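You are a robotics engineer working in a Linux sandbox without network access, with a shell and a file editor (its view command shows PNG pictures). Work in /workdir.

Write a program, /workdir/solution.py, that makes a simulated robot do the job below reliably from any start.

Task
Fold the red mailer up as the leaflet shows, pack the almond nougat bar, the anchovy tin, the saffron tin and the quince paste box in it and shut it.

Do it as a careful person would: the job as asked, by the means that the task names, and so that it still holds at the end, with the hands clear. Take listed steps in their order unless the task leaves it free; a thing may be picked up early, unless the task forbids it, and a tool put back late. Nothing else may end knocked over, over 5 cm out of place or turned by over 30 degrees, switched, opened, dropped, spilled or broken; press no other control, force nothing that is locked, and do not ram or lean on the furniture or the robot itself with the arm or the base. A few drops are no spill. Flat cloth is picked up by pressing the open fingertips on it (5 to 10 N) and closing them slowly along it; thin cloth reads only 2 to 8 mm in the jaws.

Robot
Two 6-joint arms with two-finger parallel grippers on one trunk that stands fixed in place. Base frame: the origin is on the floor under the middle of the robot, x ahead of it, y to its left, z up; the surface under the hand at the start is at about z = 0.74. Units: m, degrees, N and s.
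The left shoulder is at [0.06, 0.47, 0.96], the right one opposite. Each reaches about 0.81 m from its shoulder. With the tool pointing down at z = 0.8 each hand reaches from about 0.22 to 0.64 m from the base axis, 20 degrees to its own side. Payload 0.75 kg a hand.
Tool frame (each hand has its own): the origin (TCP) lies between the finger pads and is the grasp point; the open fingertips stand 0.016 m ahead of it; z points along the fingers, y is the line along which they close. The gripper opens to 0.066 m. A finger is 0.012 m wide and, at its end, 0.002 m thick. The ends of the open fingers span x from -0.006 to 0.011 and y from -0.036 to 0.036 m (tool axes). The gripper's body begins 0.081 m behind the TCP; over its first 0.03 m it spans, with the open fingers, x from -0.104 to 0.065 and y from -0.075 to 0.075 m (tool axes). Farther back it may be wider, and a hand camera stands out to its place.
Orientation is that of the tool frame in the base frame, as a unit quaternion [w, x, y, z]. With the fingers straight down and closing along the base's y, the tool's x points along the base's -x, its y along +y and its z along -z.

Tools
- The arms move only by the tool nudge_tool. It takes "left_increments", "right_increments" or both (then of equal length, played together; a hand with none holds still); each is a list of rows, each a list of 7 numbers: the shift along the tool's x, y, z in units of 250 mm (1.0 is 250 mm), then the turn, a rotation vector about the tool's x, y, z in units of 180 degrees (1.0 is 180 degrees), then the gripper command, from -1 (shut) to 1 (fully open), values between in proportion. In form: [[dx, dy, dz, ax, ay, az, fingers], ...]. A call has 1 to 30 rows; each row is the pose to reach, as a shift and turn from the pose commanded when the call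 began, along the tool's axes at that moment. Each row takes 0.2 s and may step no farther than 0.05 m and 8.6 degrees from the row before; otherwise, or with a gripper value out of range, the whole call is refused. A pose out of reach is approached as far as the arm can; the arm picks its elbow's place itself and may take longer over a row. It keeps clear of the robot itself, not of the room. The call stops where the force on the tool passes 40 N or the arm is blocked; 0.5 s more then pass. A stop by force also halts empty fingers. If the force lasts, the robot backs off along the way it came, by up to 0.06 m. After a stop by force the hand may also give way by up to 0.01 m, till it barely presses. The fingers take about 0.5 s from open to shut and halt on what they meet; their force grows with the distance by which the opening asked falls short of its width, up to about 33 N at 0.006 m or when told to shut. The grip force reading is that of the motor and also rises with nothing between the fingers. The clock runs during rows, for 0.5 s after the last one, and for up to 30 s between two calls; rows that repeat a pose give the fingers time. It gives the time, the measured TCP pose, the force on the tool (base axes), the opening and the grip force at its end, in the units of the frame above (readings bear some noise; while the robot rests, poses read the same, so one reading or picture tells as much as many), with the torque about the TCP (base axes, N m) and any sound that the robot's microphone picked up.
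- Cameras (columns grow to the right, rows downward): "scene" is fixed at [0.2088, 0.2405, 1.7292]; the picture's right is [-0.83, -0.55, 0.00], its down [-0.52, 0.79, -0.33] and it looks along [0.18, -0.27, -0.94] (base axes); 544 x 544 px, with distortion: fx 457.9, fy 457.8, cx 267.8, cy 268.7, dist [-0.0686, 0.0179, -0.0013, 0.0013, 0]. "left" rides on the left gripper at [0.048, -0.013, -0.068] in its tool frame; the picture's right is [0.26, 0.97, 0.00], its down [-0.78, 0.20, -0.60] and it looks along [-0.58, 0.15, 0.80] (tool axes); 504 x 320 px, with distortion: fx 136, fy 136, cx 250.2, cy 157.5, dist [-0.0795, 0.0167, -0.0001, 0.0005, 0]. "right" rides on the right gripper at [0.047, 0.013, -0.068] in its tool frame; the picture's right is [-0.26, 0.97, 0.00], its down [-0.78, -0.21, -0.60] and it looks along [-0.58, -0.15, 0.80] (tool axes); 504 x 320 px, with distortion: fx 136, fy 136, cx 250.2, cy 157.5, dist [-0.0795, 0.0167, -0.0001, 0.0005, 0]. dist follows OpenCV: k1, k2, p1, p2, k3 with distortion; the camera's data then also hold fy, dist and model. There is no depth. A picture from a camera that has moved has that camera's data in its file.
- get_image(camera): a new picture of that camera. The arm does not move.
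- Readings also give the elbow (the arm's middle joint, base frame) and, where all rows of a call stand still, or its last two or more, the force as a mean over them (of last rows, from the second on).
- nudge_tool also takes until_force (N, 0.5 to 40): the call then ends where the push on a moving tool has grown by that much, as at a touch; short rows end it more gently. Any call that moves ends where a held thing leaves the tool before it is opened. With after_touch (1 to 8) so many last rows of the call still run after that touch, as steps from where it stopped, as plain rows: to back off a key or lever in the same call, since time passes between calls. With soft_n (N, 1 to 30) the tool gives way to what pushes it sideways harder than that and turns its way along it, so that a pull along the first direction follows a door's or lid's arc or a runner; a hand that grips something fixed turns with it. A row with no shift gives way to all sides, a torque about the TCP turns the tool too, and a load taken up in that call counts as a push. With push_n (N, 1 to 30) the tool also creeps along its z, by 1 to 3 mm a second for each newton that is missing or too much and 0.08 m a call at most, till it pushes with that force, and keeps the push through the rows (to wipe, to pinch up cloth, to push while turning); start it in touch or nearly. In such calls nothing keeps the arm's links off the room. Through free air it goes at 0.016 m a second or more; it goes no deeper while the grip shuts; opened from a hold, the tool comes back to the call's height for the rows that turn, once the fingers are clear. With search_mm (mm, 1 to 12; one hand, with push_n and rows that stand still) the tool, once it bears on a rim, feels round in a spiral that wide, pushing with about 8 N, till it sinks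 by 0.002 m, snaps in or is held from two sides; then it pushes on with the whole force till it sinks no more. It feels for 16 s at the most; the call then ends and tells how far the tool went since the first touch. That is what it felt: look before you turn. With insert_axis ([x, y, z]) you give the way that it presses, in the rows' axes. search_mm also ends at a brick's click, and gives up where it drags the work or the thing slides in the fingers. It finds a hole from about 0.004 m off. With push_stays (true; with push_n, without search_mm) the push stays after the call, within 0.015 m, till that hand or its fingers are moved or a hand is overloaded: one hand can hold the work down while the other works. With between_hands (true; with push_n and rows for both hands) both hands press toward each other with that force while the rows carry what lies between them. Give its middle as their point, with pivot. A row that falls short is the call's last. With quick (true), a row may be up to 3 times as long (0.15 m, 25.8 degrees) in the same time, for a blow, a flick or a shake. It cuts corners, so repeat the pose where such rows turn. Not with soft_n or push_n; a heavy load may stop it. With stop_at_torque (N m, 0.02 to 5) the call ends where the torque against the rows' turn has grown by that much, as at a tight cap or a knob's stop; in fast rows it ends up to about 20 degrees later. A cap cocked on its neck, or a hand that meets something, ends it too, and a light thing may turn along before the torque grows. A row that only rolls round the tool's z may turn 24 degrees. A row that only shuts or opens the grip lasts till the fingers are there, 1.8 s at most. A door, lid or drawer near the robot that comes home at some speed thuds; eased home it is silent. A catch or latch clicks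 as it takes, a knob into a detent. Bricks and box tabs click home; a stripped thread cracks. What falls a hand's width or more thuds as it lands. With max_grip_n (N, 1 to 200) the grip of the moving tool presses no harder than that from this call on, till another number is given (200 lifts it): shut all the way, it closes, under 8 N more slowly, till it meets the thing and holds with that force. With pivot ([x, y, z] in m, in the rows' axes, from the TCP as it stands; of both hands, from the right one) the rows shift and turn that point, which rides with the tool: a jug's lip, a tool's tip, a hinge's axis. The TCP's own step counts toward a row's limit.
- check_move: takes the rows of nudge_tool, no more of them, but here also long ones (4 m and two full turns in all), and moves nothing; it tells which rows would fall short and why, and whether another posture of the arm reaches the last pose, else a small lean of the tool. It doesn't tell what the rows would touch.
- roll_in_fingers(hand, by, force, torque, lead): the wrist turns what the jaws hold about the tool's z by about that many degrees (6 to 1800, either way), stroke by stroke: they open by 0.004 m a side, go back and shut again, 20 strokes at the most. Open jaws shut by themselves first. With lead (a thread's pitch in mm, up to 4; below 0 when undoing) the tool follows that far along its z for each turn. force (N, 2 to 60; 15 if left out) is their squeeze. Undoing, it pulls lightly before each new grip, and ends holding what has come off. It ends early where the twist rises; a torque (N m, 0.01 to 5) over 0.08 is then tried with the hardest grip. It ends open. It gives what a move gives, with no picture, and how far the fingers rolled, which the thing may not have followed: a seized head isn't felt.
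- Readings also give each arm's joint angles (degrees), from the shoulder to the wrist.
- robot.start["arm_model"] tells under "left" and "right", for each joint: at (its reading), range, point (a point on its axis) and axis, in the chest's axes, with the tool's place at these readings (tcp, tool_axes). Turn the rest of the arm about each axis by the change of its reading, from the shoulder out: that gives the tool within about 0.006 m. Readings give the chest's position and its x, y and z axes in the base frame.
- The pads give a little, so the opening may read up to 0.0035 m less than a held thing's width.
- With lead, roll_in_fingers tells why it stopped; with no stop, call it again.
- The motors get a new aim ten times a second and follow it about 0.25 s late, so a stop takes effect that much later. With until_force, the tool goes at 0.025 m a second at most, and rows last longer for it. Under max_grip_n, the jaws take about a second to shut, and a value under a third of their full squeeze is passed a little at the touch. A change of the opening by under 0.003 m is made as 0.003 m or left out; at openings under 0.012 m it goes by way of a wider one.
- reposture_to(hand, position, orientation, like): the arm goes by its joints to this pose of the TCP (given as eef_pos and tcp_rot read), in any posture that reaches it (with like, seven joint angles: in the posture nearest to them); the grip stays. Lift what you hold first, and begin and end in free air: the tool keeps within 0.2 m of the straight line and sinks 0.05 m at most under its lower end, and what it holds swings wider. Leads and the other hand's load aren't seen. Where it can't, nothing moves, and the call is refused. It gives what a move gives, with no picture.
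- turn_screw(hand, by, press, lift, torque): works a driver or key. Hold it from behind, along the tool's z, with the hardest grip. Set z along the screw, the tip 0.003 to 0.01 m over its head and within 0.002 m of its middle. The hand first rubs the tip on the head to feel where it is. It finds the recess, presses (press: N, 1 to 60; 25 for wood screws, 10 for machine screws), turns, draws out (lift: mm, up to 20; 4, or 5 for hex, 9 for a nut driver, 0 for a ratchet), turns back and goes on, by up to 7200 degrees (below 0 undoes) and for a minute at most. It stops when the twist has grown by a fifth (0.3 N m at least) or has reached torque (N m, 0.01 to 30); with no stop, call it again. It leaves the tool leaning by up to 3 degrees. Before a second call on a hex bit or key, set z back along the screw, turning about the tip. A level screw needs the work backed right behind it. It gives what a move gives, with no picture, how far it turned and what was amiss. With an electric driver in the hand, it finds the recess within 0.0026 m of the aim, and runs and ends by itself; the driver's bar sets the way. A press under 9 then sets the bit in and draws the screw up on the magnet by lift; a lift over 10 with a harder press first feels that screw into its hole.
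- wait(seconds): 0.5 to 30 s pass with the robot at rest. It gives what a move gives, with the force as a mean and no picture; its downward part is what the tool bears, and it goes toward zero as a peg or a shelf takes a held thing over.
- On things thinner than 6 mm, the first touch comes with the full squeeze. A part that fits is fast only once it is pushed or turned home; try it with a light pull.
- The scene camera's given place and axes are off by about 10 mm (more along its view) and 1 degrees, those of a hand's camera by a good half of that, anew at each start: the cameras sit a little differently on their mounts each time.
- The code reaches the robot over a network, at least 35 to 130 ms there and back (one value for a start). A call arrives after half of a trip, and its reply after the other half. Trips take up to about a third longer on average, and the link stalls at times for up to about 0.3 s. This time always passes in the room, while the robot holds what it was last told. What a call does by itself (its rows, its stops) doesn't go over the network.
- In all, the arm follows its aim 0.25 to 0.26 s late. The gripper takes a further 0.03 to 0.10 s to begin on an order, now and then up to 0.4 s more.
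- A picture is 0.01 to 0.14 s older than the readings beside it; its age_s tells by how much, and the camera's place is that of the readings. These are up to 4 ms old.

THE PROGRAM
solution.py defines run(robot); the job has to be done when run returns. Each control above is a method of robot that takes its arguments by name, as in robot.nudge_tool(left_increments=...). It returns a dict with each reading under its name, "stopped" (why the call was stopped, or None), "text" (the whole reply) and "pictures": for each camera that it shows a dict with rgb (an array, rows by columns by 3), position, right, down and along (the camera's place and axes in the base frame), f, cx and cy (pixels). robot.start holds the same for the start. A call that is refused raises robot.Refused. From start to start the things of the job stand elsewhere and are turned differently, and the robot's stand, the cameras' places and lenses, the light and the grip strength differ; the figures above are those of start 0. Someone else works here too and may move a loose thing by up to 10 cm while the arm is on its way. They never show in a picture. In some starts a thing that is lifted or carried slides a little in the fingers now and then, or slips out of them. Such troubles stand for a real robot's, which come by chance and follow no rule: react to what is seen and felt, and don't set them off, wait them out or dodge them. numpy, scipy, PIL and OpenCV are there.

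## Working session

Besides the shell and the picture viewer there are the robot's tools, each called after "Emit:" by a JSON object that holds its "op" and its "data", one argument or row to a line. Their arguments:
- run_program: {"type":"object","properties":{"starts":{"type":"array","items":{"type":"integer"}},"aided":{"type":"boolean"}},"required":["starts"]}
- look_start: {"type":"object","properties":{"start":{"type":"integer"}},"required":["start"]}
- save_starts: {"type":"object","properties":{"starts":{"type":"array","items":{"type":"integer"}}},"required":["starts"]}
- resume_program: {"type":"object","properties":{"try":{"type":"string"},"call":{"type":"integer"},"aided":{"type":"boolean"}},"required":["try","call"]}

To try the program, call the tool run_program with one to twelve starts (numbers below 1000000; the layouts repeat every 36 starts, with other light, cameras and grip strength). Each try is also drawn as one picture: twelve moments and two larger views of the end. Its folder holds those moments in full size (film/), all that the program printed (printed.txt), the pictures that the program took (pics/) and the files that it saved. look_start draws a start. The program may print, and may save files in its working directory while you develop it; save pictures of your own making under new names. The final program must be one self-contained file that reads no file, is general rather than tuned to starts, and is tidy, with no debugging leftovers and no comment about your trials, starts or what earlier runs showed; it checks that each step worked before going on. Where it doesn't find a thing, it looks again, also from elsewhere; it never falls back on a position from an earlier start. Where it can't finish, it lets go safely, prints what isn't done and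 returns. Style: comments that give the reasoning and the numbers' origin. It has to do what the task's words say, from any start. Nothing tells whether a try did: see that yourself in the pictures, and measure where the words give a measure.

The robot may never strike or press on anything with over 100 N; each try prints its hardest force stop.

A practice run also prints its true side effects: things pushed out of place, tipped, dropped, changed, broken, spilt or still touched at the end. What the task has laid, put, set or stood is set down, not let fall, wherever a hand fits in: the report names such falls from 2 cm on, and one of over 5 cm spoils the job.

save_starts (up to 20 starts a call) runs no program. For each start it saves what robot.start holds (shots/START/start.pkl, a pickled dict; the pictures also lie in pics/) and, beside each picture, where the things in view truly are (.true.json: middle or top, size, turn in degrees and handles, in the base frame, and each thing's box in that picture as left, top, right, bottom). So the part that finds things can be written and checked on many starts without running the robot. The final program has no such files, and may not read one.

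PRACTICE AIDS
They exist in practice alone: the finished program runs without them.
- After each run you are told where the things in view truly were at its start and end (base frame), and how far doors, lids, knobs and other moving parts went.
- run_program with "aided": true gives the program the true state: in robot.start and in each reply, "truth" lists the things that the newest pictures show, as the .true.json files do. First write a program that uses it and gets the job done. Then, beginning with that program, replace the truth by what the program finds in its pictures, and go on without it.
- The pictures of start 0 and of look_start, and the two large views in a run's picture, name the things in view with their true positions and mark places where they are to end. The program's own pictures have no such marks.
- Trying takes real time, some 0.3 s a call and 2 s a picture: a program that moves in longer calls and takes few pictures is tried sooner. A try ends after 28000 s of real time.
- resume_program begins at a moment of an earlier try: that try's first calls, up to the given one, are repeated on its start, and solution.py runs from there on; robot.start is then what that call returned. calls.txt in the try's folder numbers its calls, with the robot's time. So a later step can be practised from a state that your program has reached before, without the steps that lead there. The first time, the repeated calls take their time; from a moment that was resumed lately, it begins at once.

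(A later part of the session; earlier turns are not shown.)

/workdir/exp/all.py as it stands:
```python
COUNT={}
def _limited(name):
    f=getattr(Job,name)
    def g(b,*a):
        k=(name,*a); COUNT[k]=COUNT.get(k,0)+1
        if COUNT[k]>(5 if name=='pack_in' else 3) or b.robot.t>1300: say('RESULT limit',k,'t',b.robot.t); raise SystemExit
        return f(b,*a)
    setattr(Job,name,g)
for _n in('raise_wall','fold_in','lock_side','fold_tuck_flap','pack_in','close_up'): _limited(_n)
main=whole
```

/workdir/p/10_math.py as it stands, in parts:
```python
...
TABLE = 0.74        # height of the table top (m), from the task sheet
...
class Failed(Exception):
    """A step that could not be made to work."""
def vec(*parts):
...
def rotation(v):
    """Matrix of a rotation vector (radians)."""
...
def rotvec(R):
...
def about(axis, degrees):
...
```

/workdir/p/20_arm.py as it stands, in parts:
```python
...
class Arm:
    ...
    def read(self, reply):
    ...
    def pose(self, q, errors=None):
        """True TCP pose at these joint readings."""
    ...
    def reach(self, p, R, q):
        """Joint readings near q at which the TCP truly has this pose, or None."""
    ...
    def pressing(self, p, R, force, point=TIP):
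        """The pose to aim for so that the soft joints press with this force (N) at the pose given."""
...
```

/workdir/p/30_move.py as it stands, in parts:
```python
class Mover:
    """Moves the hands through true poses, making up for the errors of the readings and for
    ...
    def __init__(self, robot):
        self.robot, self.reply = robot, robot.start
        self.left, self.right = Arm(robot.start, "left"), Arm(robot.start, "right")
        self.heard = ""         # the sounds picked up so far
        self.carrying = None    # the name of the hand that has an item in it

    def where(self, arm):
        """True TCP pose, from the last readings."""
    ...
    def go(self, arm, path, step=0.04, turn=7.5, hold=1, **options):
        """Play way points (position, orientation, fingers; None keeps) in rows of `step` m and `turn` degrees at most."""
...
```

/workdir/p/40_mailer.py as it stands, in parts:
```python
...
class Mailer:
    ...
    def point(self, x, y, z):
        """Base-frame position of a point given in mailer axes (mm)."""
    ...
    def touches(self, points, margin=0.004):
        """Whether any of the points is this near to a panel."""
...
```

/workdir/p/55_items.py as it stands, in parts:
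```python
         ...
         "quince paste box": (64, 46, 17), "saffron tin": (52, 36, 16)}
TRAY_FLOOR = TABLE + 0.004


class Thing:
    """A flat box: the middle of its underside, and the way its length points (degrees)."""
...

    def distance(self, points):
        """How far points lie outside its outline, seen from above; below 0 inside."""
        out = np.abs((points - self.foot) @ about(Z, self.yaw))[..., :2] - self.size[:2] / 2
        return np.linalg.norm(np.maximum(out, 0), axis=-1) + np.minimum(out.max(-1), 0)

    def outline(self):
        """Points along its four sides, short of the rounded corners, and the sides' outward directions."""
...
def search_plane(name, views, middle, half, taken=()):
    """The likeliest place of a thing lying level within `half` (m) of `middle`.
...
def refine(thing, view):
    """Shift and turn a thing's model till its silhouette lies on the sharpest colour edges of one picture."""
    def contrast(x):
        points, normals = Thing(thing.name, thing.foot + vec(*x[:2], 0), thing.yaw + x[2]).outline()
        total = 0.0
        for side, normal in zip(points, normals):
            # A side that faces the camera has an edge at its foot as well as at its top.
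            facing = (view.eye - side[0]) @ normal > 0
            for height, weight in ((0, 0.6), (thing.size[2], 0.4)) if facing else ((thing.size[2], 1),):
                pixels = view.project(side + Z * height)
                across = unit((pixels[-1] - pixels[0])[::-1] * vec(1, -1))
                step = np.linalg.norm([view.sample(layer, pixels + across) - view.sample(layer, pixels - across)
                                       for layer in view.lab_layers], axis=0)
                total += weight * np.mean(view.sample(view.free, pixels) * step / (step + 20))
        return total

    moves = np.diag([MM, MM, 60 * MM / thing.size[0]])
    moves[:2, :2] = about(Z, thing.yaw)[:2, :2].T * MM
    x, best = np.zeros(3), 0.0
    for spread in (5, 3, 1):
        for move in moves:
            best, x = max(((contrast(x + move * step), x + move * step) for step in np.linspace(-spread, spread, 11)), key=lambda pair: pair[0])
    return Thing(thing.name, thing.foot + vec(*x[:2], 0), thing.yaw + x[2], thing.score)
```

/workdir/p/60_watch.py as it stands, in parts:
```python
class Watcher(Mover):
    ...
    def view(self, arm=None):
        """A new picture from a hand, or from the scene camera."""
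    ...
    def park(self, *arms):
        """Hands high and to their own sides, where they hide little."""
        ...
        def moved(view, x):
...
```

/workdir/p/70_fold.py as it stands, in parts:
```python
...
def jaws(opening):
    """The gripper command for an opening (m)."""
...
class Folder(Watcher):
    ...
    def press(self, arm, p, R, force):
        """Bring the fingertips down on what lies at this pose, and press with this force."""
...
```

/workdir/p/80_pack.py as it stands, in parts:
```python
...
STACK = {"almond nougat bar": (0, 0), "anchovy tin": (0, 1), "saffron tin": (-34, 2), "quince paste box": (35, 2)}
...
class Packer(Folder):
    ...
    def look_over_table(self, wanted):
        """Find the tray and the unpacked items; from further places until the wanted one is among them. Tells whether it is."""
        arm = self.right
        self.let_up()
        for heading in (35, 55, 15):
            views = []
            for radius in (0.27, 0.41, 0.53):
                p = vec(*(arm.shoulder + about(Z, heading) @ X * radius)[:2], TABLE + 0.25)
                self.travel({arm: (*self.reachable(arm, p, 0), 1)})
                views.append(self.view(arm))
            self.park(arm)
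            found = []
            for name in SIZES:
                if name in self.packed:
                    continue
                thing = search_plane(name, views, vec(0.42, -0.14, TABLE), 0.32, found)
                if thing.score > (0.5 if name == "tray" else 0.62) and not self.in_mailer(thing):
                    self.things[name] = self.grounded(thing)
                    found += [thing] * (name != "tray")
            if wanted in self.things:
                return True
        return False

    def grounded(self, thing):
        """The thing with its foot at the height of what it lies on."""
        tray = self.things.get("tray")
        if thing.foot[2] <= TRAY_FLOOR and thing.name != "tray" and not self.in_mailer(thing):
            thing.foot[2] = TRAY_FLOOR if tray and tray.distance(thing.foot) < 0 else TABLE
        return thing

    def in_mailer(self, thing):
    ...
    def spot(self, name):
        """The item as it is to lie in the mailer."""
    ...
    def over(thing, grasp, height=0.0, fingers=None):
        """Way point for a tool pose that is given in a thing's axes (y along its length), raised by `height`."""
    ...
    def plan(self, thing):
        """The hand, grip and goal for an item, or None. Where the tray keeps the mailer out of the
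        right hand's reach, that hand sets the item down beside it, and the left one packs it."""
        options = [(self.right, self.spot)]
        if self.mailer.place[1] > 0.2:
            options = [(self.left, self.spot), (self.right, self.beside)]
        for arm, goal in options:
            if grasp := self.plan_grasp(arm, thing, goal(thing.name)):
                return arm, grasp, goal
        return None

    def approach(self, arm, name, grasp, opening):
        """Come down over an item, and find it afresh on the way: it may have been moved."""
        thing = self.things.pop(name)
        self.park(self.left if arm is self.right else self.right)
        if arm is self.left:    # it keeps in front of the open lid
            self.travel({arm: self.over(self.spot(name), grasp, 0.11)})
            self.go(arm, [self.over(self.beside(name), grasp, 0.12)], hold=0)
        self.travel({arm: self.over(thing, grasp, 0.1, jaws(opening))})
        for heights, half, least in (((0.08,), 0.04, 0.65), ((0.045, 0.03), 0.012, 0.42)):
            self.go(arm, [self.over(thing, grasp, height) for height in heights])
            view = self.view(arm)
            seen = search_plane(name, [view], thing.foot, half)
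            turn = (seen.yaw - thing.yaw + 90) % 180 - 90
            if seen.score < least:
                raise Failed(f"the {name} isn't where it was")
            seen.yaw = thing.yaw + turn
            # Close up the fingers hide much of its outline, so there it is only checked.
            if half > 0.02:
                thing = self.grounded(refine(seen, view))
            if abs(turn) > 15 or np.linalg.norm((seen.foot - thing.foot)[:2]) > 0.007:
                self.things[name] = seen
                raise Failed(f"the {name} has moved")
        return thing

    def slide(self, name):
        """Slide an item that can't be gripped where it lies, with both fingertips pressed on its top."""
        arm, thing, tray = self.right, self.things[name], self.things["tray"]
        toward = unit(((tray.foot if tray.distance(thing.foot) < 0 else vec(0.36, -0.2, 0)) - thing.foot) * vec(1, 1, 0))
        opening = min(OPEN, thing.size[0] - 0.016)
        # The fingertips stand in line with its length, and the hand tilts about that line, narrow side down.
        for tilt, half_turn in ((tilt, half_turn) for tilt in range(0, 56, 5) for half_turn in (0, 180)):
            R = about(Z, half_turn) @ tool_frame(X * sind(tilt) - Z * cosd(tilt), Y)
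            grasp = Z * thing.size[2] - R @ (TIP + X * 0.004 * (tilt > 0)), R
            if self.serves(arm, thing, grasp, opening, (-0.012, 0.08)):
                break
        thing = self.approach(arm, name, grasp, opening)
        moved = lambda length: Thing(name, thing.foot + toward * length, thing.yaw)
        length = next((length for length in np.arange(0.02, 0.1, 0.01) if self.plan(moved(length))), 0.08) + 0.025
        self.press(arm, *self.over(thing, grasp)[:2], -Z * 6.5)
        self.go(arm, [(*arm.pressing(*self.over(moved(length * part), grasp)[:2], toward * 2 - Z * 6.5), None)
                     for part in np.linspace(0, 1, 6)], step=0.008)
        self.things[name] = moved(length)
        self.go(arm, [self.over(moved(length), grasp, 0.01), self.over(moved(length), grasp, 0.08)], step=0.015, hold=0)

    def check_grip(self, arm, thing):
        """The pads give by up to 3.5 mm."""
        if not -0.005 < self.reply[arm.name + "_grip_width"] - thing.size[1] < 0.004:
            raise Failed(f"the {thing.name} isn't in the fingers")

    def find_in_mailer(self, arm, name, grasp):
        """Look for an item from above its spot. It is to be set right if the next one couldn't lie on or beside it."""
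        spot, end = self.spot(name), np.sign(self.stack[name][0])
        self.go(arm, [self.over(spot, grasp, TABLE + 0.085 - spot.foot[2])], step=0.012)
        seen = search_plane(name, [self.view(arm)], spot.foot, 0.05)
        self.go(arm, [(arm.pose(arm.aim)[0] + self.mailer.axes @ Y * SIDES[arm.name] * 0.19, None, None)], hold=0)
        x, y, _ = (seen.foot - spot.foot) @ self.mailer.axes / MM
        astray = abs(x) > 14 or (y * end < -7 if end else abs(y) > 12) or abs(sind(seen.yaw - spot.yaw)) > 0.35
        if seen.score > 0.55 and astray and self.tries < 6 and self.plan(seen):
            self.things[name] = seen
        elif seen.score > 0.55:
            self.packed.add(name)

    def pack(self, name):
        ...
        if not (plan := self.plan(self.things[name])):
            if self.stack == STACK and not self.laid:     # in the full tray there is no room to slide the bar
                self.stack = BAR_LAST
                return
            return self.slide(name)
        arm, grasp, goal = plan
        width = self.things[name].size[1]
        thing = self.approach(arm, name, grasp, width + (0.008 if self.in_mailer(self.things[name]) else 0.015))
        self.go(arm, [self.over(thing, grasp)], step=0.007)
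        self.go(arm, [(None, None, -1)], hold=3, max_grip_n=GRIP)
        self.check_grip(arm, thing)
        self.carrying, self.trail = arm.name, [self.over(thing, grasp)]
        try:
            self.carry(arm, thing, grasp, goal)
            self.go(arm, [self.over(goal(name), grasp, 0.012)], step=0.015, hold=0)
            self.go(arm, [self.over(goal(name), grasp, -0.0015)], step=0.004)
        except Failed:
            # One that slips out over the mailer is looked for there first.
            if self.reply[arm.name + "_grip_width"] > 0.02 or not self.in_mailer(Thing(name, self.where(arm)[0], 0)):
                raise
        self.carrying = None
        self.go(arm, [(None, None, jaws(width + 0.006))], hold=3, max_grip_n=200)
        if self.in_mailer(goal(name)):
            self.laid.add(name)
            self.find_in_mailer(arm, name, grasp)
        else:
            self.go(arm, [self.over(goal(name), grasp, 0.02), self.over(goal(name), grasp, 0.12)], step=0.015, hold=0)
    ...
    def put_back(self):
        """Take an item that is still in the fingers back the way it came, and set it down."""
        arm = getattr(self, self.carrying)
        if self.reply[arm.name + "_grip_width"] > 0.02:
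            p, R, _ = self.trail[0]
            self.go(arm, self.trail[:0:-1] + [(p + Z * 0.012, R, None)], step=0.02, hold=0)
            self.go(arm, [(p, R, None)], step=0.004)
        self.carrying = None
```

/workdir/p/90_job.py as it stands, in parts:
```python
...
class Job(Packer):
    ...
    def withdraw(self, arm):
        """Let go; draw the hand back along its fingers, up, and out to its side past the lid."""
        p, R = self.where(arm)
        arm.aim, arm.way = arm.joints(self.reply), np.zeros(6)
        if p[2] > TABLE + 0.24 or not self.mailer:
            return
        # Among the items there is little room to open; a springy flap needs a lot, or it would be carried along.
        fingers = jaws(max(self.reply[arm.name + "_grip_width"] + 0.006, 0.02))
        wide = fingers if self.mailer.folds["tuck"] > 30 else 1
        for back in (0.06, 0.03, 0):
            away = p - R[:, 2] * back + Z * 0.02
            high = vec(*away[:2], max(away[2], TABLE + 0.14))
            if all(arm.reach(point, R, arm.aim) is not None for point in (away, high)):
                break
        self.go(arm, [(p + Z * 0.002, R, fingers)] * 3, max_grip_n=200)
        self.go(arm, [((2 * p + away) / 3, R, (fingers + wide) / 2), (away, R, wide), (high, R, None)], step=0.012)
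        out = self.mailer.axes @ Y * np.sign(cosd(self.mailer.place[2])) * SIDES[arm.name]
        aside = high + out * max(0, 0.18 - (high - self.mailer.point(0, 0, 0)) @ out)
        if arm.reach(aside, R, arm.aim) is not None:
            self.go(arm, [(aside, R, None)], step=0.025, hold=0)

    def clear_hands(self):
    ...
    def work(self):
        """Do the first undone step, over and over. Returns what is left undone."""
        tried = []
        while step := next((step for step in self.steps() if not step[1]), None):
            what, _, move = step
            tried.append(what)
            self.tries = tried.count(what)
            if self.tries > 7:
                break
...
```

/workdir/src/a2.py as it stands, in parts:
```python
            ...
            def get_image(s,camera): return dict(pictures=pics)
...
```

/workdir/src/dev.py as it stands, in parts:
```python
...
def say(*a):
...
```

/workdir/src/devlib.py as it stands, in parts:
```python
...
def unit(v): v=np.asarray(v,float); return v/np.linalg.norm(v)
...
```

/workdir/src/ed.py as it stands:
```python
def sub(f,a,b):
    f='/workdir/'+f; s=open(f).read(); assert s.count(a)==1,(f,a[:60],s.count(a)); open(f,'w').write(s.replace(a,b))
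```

```bash
cd /workdir && export OMP_NUM_THREADS=1 && python3 - <<'E'
exec(open('/workdir/src/ed.py').read())
f='p/80_pack.py'
# heights from what lies beneath
sub(f,'''    def grounded(self, thing):
        """The thing with its foot at the height of what it lies on."""
        tray = self.things.get("tray")
        if thing.foot[2] <= TRAY_FLOOR and thing.name != "tray" and not self.in_mailer(thing):
            thing.foot[2] = TRAY_FLOOR if tray and tray.distance(thing.foot) < 0 else TABLE
        return thing
''','''    def ground(self, points, name, rim=True):
        """The height of what is under these points: table, tray, or an item other than the named one."""
        heights = np.full(points.shape[:-1], TABLE)
        for other in self.things.values():
            outside, top = other.distance(points), other.foot[2] + other.size[2]
            if other.name == "tray":
                top = np.where(rim & (outside > -TRAY_RIM), top, TRAY_FLOOR)
            heights = np.maximum(heights, top * (outside < 0) * (other.name != name))
        return heights

    def grounded(self, thing):
        """The thing with its foot at the height of what it lies on; one that has fallen may be propped up at one end."""
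        if thing.name != "tray" and not self.in_mailer(thing):
            heights = self.ground(thing.underside(), thing.name)
            thing.foot[2] = (heights + heights[::-1]).max() / 2
        return thing
''')
sub(f,'''        options = [(self.right, self.spot)]
''','''        tips = thing.foot + about(Z, thing.yaw + 90) @ X * np.outer([1, -1], thing.size[1] / 2 + vec(0.004, 0.01)).reshape(-1, 1)
        if not self.in_mailer(thing) and self.ground(tips, thing.name, rim=False).max() > thing.foot[2] + 0.009:
            return None     # a fingertip would land on its neighbour
        options = [(self.right, self.spot)]
''')
sub(f,'''        thing = self.things.pop(name)
        self.park(''','''        thing = self.things[name]
        self.park(''')
sub(f,'''            if seen.score < least:
                raise Failed''','''            if seen.score < least:
                del self.things[name]
                raise Failed''')
sub(f,'''                thing = self.grounded(refine(seen, view))
''','''                thing = self.things[name] = self.grounded(refine(seen, view))
''')
sub(f,'''                self.things[name] = seen
                raise Failed(f"the {name} has moved")''','''                self.things[name] = self.grounded(seen)
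                raise Failed(f"the {name} has moved")''')
sub(f,'''        arm, thing, tray = self.right, self.things[name], self.things["tray"]
        toward = unit(((tray.foot if tray.distance(thing.foot) < 0 else vec(0.36, -0.2, 0)) - thing.foot) * vec(1, 1, 0))
''','''        arm, thing = self.right, self.things[name]
''')
sub(f,'''        moved = lambda length: Thing(name, thing.foot + toward * length, thing.yaw)
        length = next((length for length in np.arange(0.02, 0.1, 0.01) if self.plan(moved(length))), 0.08) + 0.025
        self.press(arm, *self.over(thing, grasp)[:2], -Z * 6.5)
        self.go(arm, [(*arm.pressing(*self.over(moved(length * part), grasp)[:2], toward * 2 - Z * 6.5), None)
                     for part in np.linspace(0, 1, 6)], step=0.008)
        self.things[name] = moved(length)
        self.go(arm, [self.over(moved(length), grasp, 0.01), self.over(moved(length), grasp, 0.08)], step=0.015, hold=0)

    def check_grip(self, arm, thing):
        """The pads give by up to 3.5 mm."""
        if not -0.005 < self.reply[arm.name + "_grip_width"] - thing.size[1] < 0.004:
            raise Failed(f"the {thing.name} isn't in the fingers")
''','''        shift = self.way_out(thing)
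        places = [self.grounded(thing.shifted(shift * part)) for part in np.linspace(0, 1, 6)]
        self.press(arm, *self.over(thing, grasp)[:2], -Z * 6.5)
        self.go(arm, [(*arm.pressing(*self.over(place, grasp)[:2], unit(shift) * 2 - Z * 6.5), None) for place in places], step=0.008)
        self.things[name] = places[-1]
        self.go(arm, [self.over(places[-1], grasp, 0.01), self.over(places[-1], grasp, 0.08)], step=0.015, hold=0)

    def holds(self, arm, thing):
        """Whether the jaws are as wide as the item; the pads give by up to 3.5 mm."""
        return -0.005 < self.reply[arm.name + "_grip_width"] - thing.size[1] < 0.004

    def check_grip(self, arm, thing):
        if not self.holds(arm, thing):
            raise Failed(f"the {thing.name} isn't in the fingers")
''')
sub(f,'''    def slide(self, name):''','''    def way_out(self, thing):
        """A shift over free ground that takes an item 2 cm beyond where it can first be gripped."""
        tray = self.things["tray"]
        inward = unit((tray.foot - thing.foot) * vec(1, 1, 0))
        for turn in (0, 30, -30, 60, -60, 90, -90, 135, -135, 180):
            way = about(Z, turn) @ inward
            for length in np.arange(0.04, 0.13, 0.01):
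                end = thing.shifted(way * length)
                under = end.underside(1.1)
                # Off the tray it keeps behind the mailer's front wall, where there is sure to be table.
                off_limits = tray.distance(end.foot) > 0 and end.foot[0] < self.mailer.place[0] - 0.02
                if off_limits or self.mailer.touches(under + Z * 0.01, 0.015):
                    break
                if self.ground(under, thing.name).max() <= min(thing.foot[2], TRAY_FLOOR) \\
                        and self.plan(self.grounded(thing.shifted(way * (length - 0.02)))):
                    return way * length
        return inward * 0.08

    def slide(self, name):''')
sub(f,'''        seen = search_plane(name, [self.view(arm)], spot.foot, 0.05)
''','''        views = [self.view(arm)]
        seen = search_plane(name, views, spot.foot, 0.01)
        if seen.score < 0.65:
            seen = search_plane(name, views, spot.foot, 0.05)
''')
sub(f,'''        self.go(arm, [self.over(thing, grasp)], step=0.007)
''','''        self.go(arm, [self.over(thing, grasp)], step=0.007)
        del self.things[name]
''')
sub(f,'''        self.carrying, self.trail = arm.name, [self.over(thing, grasp)]''','''        self.carrying, self.trail = (arm, thing), [self.over(thing, grasp)]''')
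sub(f,'''            if self.reply[arm.name + "_grip_width"] > 0.02 or not''','''            if self.holds(arm, thing) or not''')
sub(f,'''        arm = getattr(self, self.carrying)
        if self.reply[arm.name + "_grip_width"] > 0.02:
''','''        arm, thing = self.carrying
        if self.holds(arm, thing):
''')
sub('p/30_move.py','''# the name of the hand that has an item in it''','''# the hand that has an item in it, and that item''')
f='p/55_items.py'
sub(f,'''TRAY_FLOOR = TABLE + 0.004
''','''TRAY_FLOOR, TRAY_RIM = TABLE + 0.004, 0.006     # height of its floor, width of its rim
''')
sub(f,'''    def distance(self, points):''','''    def shifted(self, shift, turn=0.0):
        return Thing(self.name, self.foot + shift, self.yaw + turn, self.score)

    def underside(self, part=0.75):
        """A grid over that part of its length and width. Reversed, it is mirrored in the middle."""
        grid = np.stack(np.meshgrid(np.linspace(-1, 1, 25), np.linspace(-1, 1, 9), [0]), -1).reshape(-1, 3)
        return self.foot + grid * self.size * part / 2 @ about(Z, self.yaw).T

    def distance(self, points):''')
sub(f,'''Thing(thing.name, thing.foot + vec(*x[:2], 0), thing.yaw + x[2]).outline()''','''thing.shifted(vec(*x[:2], 0), x[2]).outline()''')
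sub(f,'''    return Thing(thing.name, thing.foot + vec(*x[:2], 0), thing.yaw + x[2], thing.score)''','''    return thing.shifted(vec(*x[:2], 0), x[2])''')
f='p/90_job.py'
sub(f,'''        aside = high + out * max(0, 0.18 - (high - self.mailer.point(0, 0, 0)) @ out)
        if arm.reach(aside, R, arm.aim) is not None:
            self.go(arm, [(aside, R, None)], step=0.025, hold=0)
''','''        ahead, across = (high - self.mailer.point(0, 0, 0)) @ np.column_stack([self.mailer.axes @ X, out])
        before = high - self.mailer.axes @ X * max(0, ahead) * (across < -0.1)
        aside = before + out * max(0, 0.18 - across)
        if arm.reach(aside, R, arm.aim) is not None:
            self.go(arm, [(before, R, None), (aside, R, None)], step=0.025, hold=0)
''')
sub(f,'''and out to its side past the lid."""''','''and out to its side, in front of the lid."""''')
sub(f,'''self.tries > 7''','''self.tries > 9''')
E
grep -n "grounded\|self.things" p/*.py | cut -c1-170
```

```text
p/80_pack.py:32:        self.things = {}        # the tray, and the items that are known to lie somewhere
p/80_pack.py:55:                    self.things[name] = self.grounded(thing)
p/80_pack.py:57:            if wanted in self.things:
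p/80_pack.py:64:        for other in self.things.values():
p/80_pack.py:71:    def grounded(self, thing):
p/80_pack.py:147:        thing = self.things[name]
p/80_pack.py:159:                del self.things[name]
p/80_pack.py:164:                thing = self.things[name] = self.grounded(refine(seen, view))
p/80_pack.py:166:                self.things[name] = self.grounded(seen)
p/80_pack.py:172:        tray = self.things["tray"]
p/80_pack.py:184:                        and self.plan(self.grounded(thing.shifted(way * (length - 0.02)))):
p/80_pack.py:190:        arm, thing = self.right, self.things[name]
p/80_pack.py:200:        places = [self.grounded(thing.shifted(shift * part)) for part in np.linspace(0, 1, 6)]
p/80_pack.py:203:        self.things[name] = places[-1]
p/80_pack.py:226:            self.things[name] = seen
p/80_pack.py:233:        if name not in self.things and not self.look_over_table(name):
p/80_pack.py:237:        if not (plan := self.plan(self.things[name])):
p/80_pack.py:243:        width = self.things[name].size[1]
p/80_pack.py:244:        thing = self.approach(arm, name, grasp, width + (0.008 if self.in_mailer(self.things[name]) else 0.015))
p/80_pack.py:246:        del self.things[name]
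p/80_pack.py:265:            self.things[name] = goal(name)
p/90_job.py:15:        return max(least, self.things["tray"].outline()[0][..., 1].max() + 0.012 + room)
p/90_job.py:27:            items = [thing for name, thing in self.things.items() if name != "tray"]
p/90_job.py:30:                if (all(self.things["tray"].distance(mailer.point(x, -100, 0)) > 0.014 for x in range(-60, 61, 20)) and
```

```bash
cd /workdir && export OMP_NUM_THREADS=1 && python3 - <<'E'
exec(open('/workdir/src/ed.py').read())
f='p/80_pack.py'
sub(f,'''other.distance(points), other.foot[2] + other.size[2]''','''other.distance(points), min(other.foot[2], TRAY_FLOOR) + other.size[2]''')
sub(f,'''                thing = search_plane(name, views, vec(0.42, -0.14, TABLE), 0.32, found)
                if thing.score > (0.5 if name == "tray" else 0.62) and''','''                thing, least = search_plane(name, views, vec(0.42, -0.14, TABLE), 0.32, found), 0.5 if name == "tray" else 0.62
                if name == wanted and thing.score < least:      # it may have fallen on another item
                    thing = search_plane(name, views, vec(0.42, -0.14, TABLE + 0.018), 0.32)
                if thing.score >= least and''')
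E
cat > exp/drops.py <<'E'
exec(open('/workdir/exp/all.py').read())
DROP={}
_go=Mover.go
def _dropping(b,arm,path,**k):
    if not DROP:
        rnd=np.random.default_rng(int(abs(b.robot.start['truth'][0]['centre'][0])*1e3+abs(b.robot.start['truth'][0]['centre'][1])*1e4))
        for n in rnd.permutation(list(STACK))[:2]: DROP[n]=[int(rnd.choice([1,1,1,1,3,3,4])),rnd.uniform(.1,.9),0]
    if b.carrying and b.carrying[1].name in DROP:
        d=DROP[b.carrying[1].name]; d[2]+=1
        if d[2]-1==d[0]:
            th=b.carrying[1]; ps=[arm.pose(arm.aim)]+[x[:2] for x in path]; u=d[1]*(len(ps)-1); i=int(u); u-=i
            mid=ps[i][0]+(ps[i+1][0]-ps[i][0])*u, ps[i][1]@rotation(rotvec(ps[i][1].T@ps[i+1][1])*u)
            _go(b,arm,list(path[:i])+[(*mid,None)],**k); _go(b,arm,[(None,None,jaws(th.size[1]+.01))],hold=2)
            _go(b,arm,[(mid[0]+Z*.012,None,None)]); _go(b,arm,[(None,None,-1)],hold=3)
            b.robot.get_image(camera='scene'); t=b.robot.T[th.name]
            say(f"  #{b.robot.n} DROP {th.name} leg {d[0]} {d[1]:.2f} from",mid[0].round(3),'to',t['centre'],t['yaw'],'tilt',t['tilt'])
            raise Failed('the held thing left the tool (injected)')
    return _go(b,arm,path,**k)
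Mover.go=_dropping
E
sed -i "s/if COUNT\[k\]>(5 if name=='pack_in' else 3) or b.robot.t>1300/if COUNT[k]>(7 if name=='pack_in' else 4) or b.robot.t>1500/" exp/all.py
cat src/a2.py | head -40; grep -n "look_over_table" runs/054_start151/dev.txt runs/054_start162/dev.txt runs/054_start146/dev.txt runs/054_start173/dev.txt runs/054_start156/dev.txt
```

```text
import glob,pickle,os,sys,time,json
exec(''.join(open(f).read() for f in sorted(glob.glob('/workdir/p/*.py'))))
np.set_printoptions(precision=2, suppress=True, linewidth=170)
def LOG(run):
    if run=='.': run=sorted(os.listdir('/workdir/runs'))[-1]
    if not os.path.isdir('/workdir/runs/'+run): run=[r for r in sorted(os.listdir('/workdir/runs')) if r.startswith(run.split('_')[0]) and ('_' not in run or r.endswith('start'+run.split('_')[1]))][0]
    L=pickle.load(open(f'/workdir/runs/{run}/log.pkl','rb'))
    for e in L: e['run']=run
    return L
def PICS(e):
    if 'pics' in e: return e['pics']
    if e['at'] is None: return {}
    f=open(f"/workdir/runs/{e['run']}/pics.bin",'rb'); f.seek(e['at'])
    return {c:{**p,'rgb':cv2.imdecode(p['rgb'],1)} for c,p in pickle.load(f).items()}
def sv(n,im): cv2.imwrite(f'/workdir/v/{n}.png',np.ascontiguousarray(im[:,:,::-1]))
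def grid(ims,n):
    h=max(i.shape[0] for i in ims); w=max(i.shape[1] for i in ims)
    ims=[np.pad(i,((0,h-i.shape[0]),(0,w-i.shape[1]),(0,0))) for i in ims]
    while len(ims)%n: ims.append(ims[0]*0)
    return np.vstack([np.hstack(ims[i:i+n]) for i in range(0,len(ims),n)])
def overlay(v,m,k=1.5,txt=''):
    im=cv2.resize(v.rgb,None,fx=k,fy=k,interpolation=cv2.INTER_CUBIC)
    o,f,off,P,g=v.match(m,2)
    for u,ok in zip(v.project(P),f&(abs(off)<1.5)): cv2.circle(im,tuple(((u+.5)*k-.5).round().astype(int)),1,(0,255,0) if ok else (0,0,255),-1)
    cv2.putText(im,txt,(4,16),0,.55,(255,255,0),2); return im
exec(open('/workdir/src/dev3.py').read().split('def _snapping')[0])
def state(L,n):
    e=[x for x in L if x['n']<=n and x['state']][-1]; b=Job.__new__(Job); b.left,b.right=Arm.__new__(Arm),Arm.__new__(Arm); dev_load(b,pickle.loads(e['state']))
    b.reply=[x['r'] for x in L if x['n']<=n and 'left_eef_pos' in x['r']][-1]; return b
def views(L,*ns):
    out=[]
    for n in ns:
        e=[x for x in L if x['n']==n][0]; b=state(L,n); pics=PICS(e); c=list(pics)[0]
        class Rb:
            def get_image(s,camera): return dict(pictures=pics)
        b.robot=Rb(); out.append(b.view(getattr(b,c,None) if c!='scene' else None))
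    return out
def tfolds(L,n):
    T=[x for x in L if x['n']==n][0]['T']; m=T['red mailer']
    return Mailer(*m['centre'][:2],m['yaw']+90).copy(**{k:T['red mailer '+v]['now'] for k,v in TN.items() if 'red mailer '+v in T})
runs/054_start151/dev.txt:4:#36 look_over_table tray t=72
runs/054_start151/dev.txt:96: >427 look_over_table almond nougat bar 
runs/054_start162/dev.txt:4:#36 look_over_table tray t=79
runs/054_start162/dev.txt:94: >425 look_over_table saffron tin 
runs/054_start162/dev.txt:134: >527 look_over_table almond nougat bar 
runs/054_start146/dev.txt:4:#36 look_over_table tray t=74
runs/054_start146/dev.txt:80: >372 look_over_table anchovy tin 
runs/054_start173/dev.txt:4:#36 look_over_table tray t=78
runs/054_start173/dev.txt:101: >458 look_over_table anchovy tin 
runs/054_start156/dev.txt:4:#36 look_over_table tray t=74
runs/054_start156/dev.txt:84: >385 look_over_table anchovy tin 
```

```bash
cd /workdir; ls; wc -l p/*.py; cat dryall.sh; diff -r p p_054 | head -400
```

```text
dry.py
dryall.sh
exp
mk.py
p
p_045
p_053
p_054
pics
pv.py
runs
shots
solution.py
src
start0
tr.sh
v
     8 p/00_head.py
    68 p/10_math.py
   136 p/20_arm.py
   132 p/30_move.py
   158 p/40_mailer.py
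   209 p/50_view.py
   118 p/55_items.py
   166 p/60_watch.py
   445 p/70_fold.py
   297 p/80_pack.py
   197 p/90_job.py
  1934 total
cd /workdir; (python3 dry.py $1 $(seq 0 17) > /tmp/d1.txt 2>&1 & python3 dry.py $1 $(seq 18 35) > /tmp/d2.txt 2>&1; wait); cat /tmp/d1.txt /tmp/d2.txt | sed 's/The mailer is folded, packed and shut./OK/; s/drag\[0.42, 0.1[0-9]*, -182.0\]//; s/calls [0-9]* pics [0-9]*//' | paste -sd' ' | sed 's/start /\n/g' | cut -c1-${2:-240}
diff -r p/30_move.py p_054/30_move.py
11c11
<         self.carrying = None    # the hand that has an item in it, and that item
---
>         self.carrying = None    # the name of the hand that has an item in it
diff -r p/55_items.py p_054/55_items.py
8c8
< TRAY_FLOOR, TRAY_RIM = TABLE + 0.004, 0.006     # height of its floor, width of its rim
---
> TRAY_FLOOR = TABLE + 0.004
18,25d17
<     def shifted(self, shift, turn=0.0):
<         return Thing(self.name, self.foot + shift, self.yaw + turn, self.score)
< 
<     def underside(self, part=0.75):
<         """A grid over that part of its length and width. Reversed, it is mirrored in the middle."""
<         grid = np.stack(np.meshgrid(np.linspace(-1, 1, 25), np.linspace(-1, 1, 9), [0]), -1).reshape(-1, 3)
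<         return self.foot + grid * self.size * part / 2 @ about(Z, self.yaw).T
< 
99c91
<         points, normals = thing.shifted(vec(*x[:2], 0), x[2]).outline()
---
>         points, normals = Thing(thing.name, thing.foot + vec(*x[:2], 0), thing.yaw + x[2]).outline()
118c110
<     return thing.shifted(vec(*x[:2], 0), x[2])
---
>     return Thing(thing.name, thing.foot + vec(*x[:2], 0), thing.yaw + x[2], thing.score)
diff -r p/80_pack.py p_054/80_pack.py
53,56c53,54
<                 thing, least = search_plane(name, views, vec(0.42, -0.14, TABLE), 0.32, found), 0.5 if name == "tray" else 0.62
<                 if name == wanted and thing.score < least:      # it may have fallen on another item
<                     thing = search_plane(name, views, vec(0.42, -0.14, TABLE + 0.018), 0.32)
<                 if thing.score >= least and not self.in_mailer(thing):
---
>                 thing = search_plane(name, views, vec(0.42, -0.14, TABLE), 0.32, found)
>                 if thing.score > (0.5 if name == "tray" else 0.62) and not self.in_mailer(thing):
63,72d60
<     def ground(self, points, name, rim=True):
<         """The height of what is under these points: table, tray, or an item other than the named one."""
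<         heights = np.full(points.shape[:-1], TABLE)
<         for other in self.things.values():
<             outside, top = other.distance(points), min(other.foot[2], TRAY_FLOOR) + other.size[2]
<             if other.name == "tray":
<                 top = np.where(rim & (outside > -TRAY_RIM), top, TRAY_FLOOR)
<             heights = np.maximum(heights, top * (outside < 0) * (other.name != name))
<         return heights
< 
74,77c62,65
<         """The thing with its foot at the height of what it lies on; one that has fallen may be propped up at one end."""
<         if thing.name != "tray" and not self.in_mailer(thing):
<             heights = self.ground(thing.underside(), thing.name)
<             thing.foot[2] = (heights + heights[::-1]).max() / 2
---
>         """The thing with its foot at the height of what it lies on."""
>         tray = self.things.get("tray")
>         if thing.foot[2] <= TRAY_FLOOR and thing.name != "tray" and not self.in_mailer(thing):
>             thing.foot[2] = TRAY_FLOOR if tray and tray.distance(thing.foot) < 0 else TABLE
136,138d123
<         tips = thing.foot + about(Z, thing.yaw + 90) @ X * np.outer([1, -1], thing.size[1] / 2 + vec(0.004, 0.01)).reshape(-1, 1)
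<         if not self.in_mailer(thing) and self.ground(tips, thing.name, rim=False).max() > thing.foot[2] + 0.009:
<             return None     # a fingertip would land on its neighbour
149c134
<         thing = self.things[name]
---
>         thing = self.things.pop(name)
161d145
<                 del self.things[name]
166c150
<                 thing = self.things[name] = self.grounded(refine(seen, view))
---
>                 thing = self.grounded(refine(seen, view))
168c152
<                 self.things[name] = self.grounded(seen)
---
>                 self.things[name] = seen
172,189d155
<     def way_out(self, thing):
<         """A shift over free ground that takes an item 2 cm beyond where it can first be gripped."""
<         tray = self.things["tray"]
<         inward = unit((tray.foot - thing.foot) * vec(1, 1, 0))
<         for turn in (0, 30, -30, 60, -60, 90, -90, 135, -135, 180):
<             way = about(Z, turn) @ inward
<             for length in np.arange(0.04, 0.13, 0.01):
<                 end = thing.shifted(way * length)
<                 under = end.underside(1.1)
<                 # Off the tray it keeps behind the mailer's front wall, where there is sure to be table.
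<                 off_limits = tray.distance(end.foot) > 0 and end.foot[0] < self.mailer.place[0] - 0.02
<                 if off_limits or self.mailer.touches(under + Z * 0.01, 0.015):
<                     break
<                 if self.ground(under, thing.name).max() <= min(thing.foot[2], TRAY_FLOOR) \
<                         and self.plan(self.grounded(thing.shifted(way * (length - 0.02)))):
<                     return way * length
<         return inward * 0.08
< 
192c158,159
<         arm, thing = self.right, self.things[name]
---
>         arm, thing, tray = self.right, self.things[name], self.things["tray"]
>         toward = unit(((tray.foot if tray.distance(thing.foot) < 0 else vec(0.36, -0.2, 0)) - thing.foot) * vec(1, 1, 0))
201,202c168,169
<         shift = self.way_out(thing)
<         places = [self.grounded(thing.shifted(shift * part)) for part in np.linspace(0, 1, 6)]
---
>         moved = lambda length: Thing(name, thing.foot + toward * length, thing.yaw)
>         length = next((length for length in np.arange(0.02, 0.1, 0.01) if self.plan(moved(length))), 0.08) + 0.025
204,210c171,174
<         self.go(arm, [(*arm.pressing(*self.over(place, grasp)[:2], unit(shift) * 2 - Z * 6.5), None) for place in places], step=0.008)
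<         self.things[name] = places[-1]
<         self.go(arm, [self.over(places[-1], grasp, 0.01), self.over(places[-1], grasp, 0.08)], step=0.015, hold=0)
< 
<     def holds(self, arm, thing):
<         """Whether the jaws are as wide as the item; the pads give by up to 3.5 mm."""
<         return -0.005 < self.reply[arm.name + "_grip_width"] - thing.size[1] < 0.004
---
>         self.go(arm, [(*arm.pressing(*self.over(moved(length * part), grasp)[:2], toward * 2 - Z * 6.5), None)
>                      for part in np.linspace(0, 1, 6)], step=0.008)
>         self.things[name] = moved(length)
>         self.go(arm, [self.over(moved(length), grasp, 0.01), self.over(moved(length), grasp, 0.08)], step=0.015, hold=0)
213c177,178
<         if not self.holds(arm, thing):
---
>         """The pads give by up to 3.5 mm."""
>         if not -0.005 < self.reply[arm.name + "_grip_width"] - thing.size[1] < 0.004:
220,223c185
<         views = [self.view(arm)]
<         seen = search_plane(name, views, spot.foot, 0.01)
<         if seen.score < 0.65:
<             seen = search_plane(name, views, spot.foot, 0.05)
---
>         seen = search_plane(name, [self.view(arm)], spot.foot, 0.05)
248d209
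<         del self.things[name]
251c212
<         self.carrying, self.trail = (arm, thing), [self.over(thing, grasp)]
---
>         self.carrying, self.trail = arm.name, [self.over(thing, grasp)]
258c219
<             if self.holds(arm, thing) or not self.in_mailer(Thing(name, self.where(arm)[0], 0)):
---
>             if self.reply[arm.name + "_grip_width"] > 0.02 or not self.in_mailer(Thing(name, self.where(arm)[0], 0)):
292,293c253,254
<         arm, thing = self.carrying
<         if self.holds(arm, thing):
---
>         arm = getattr(self, self.carrying)
>         if self.reply[arm.name + "_grip_width"] > 0.02:
diff -r p/90_job.py p_054/90_job.py
125c125
<         """Let go; draw the hand back along its fingers, up, and out to its side, in front of the lid."""
---
>         """Let go; draw the hand back along its fingers, up, and out to its side past the lid."""
141,143c141
<         ahead, across = (high - self.mailer.point(0, 0, 0)) @ np.column_stack([self.mailer.axes @ X, out])
<         before = high - self.mailer.axes @ X * max(0, ahead) * (across < -0.1)
<         aside = before + out * max(0, 0.18 - across)
---
>         aside = high + out * max(0, 0.18 - (high - self.mailer.point(0, 0, 0)) @ out)
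145c143
<             self.go(arm, [(before, R, None), (aside, R, None)], step=0.025, hold=0)
---
>             self.go(arm, [(aside, R, None)], step=0.025, hold=0)
175c173
<             if self.tries > 9:
---
>             if self.tries > 7:
```

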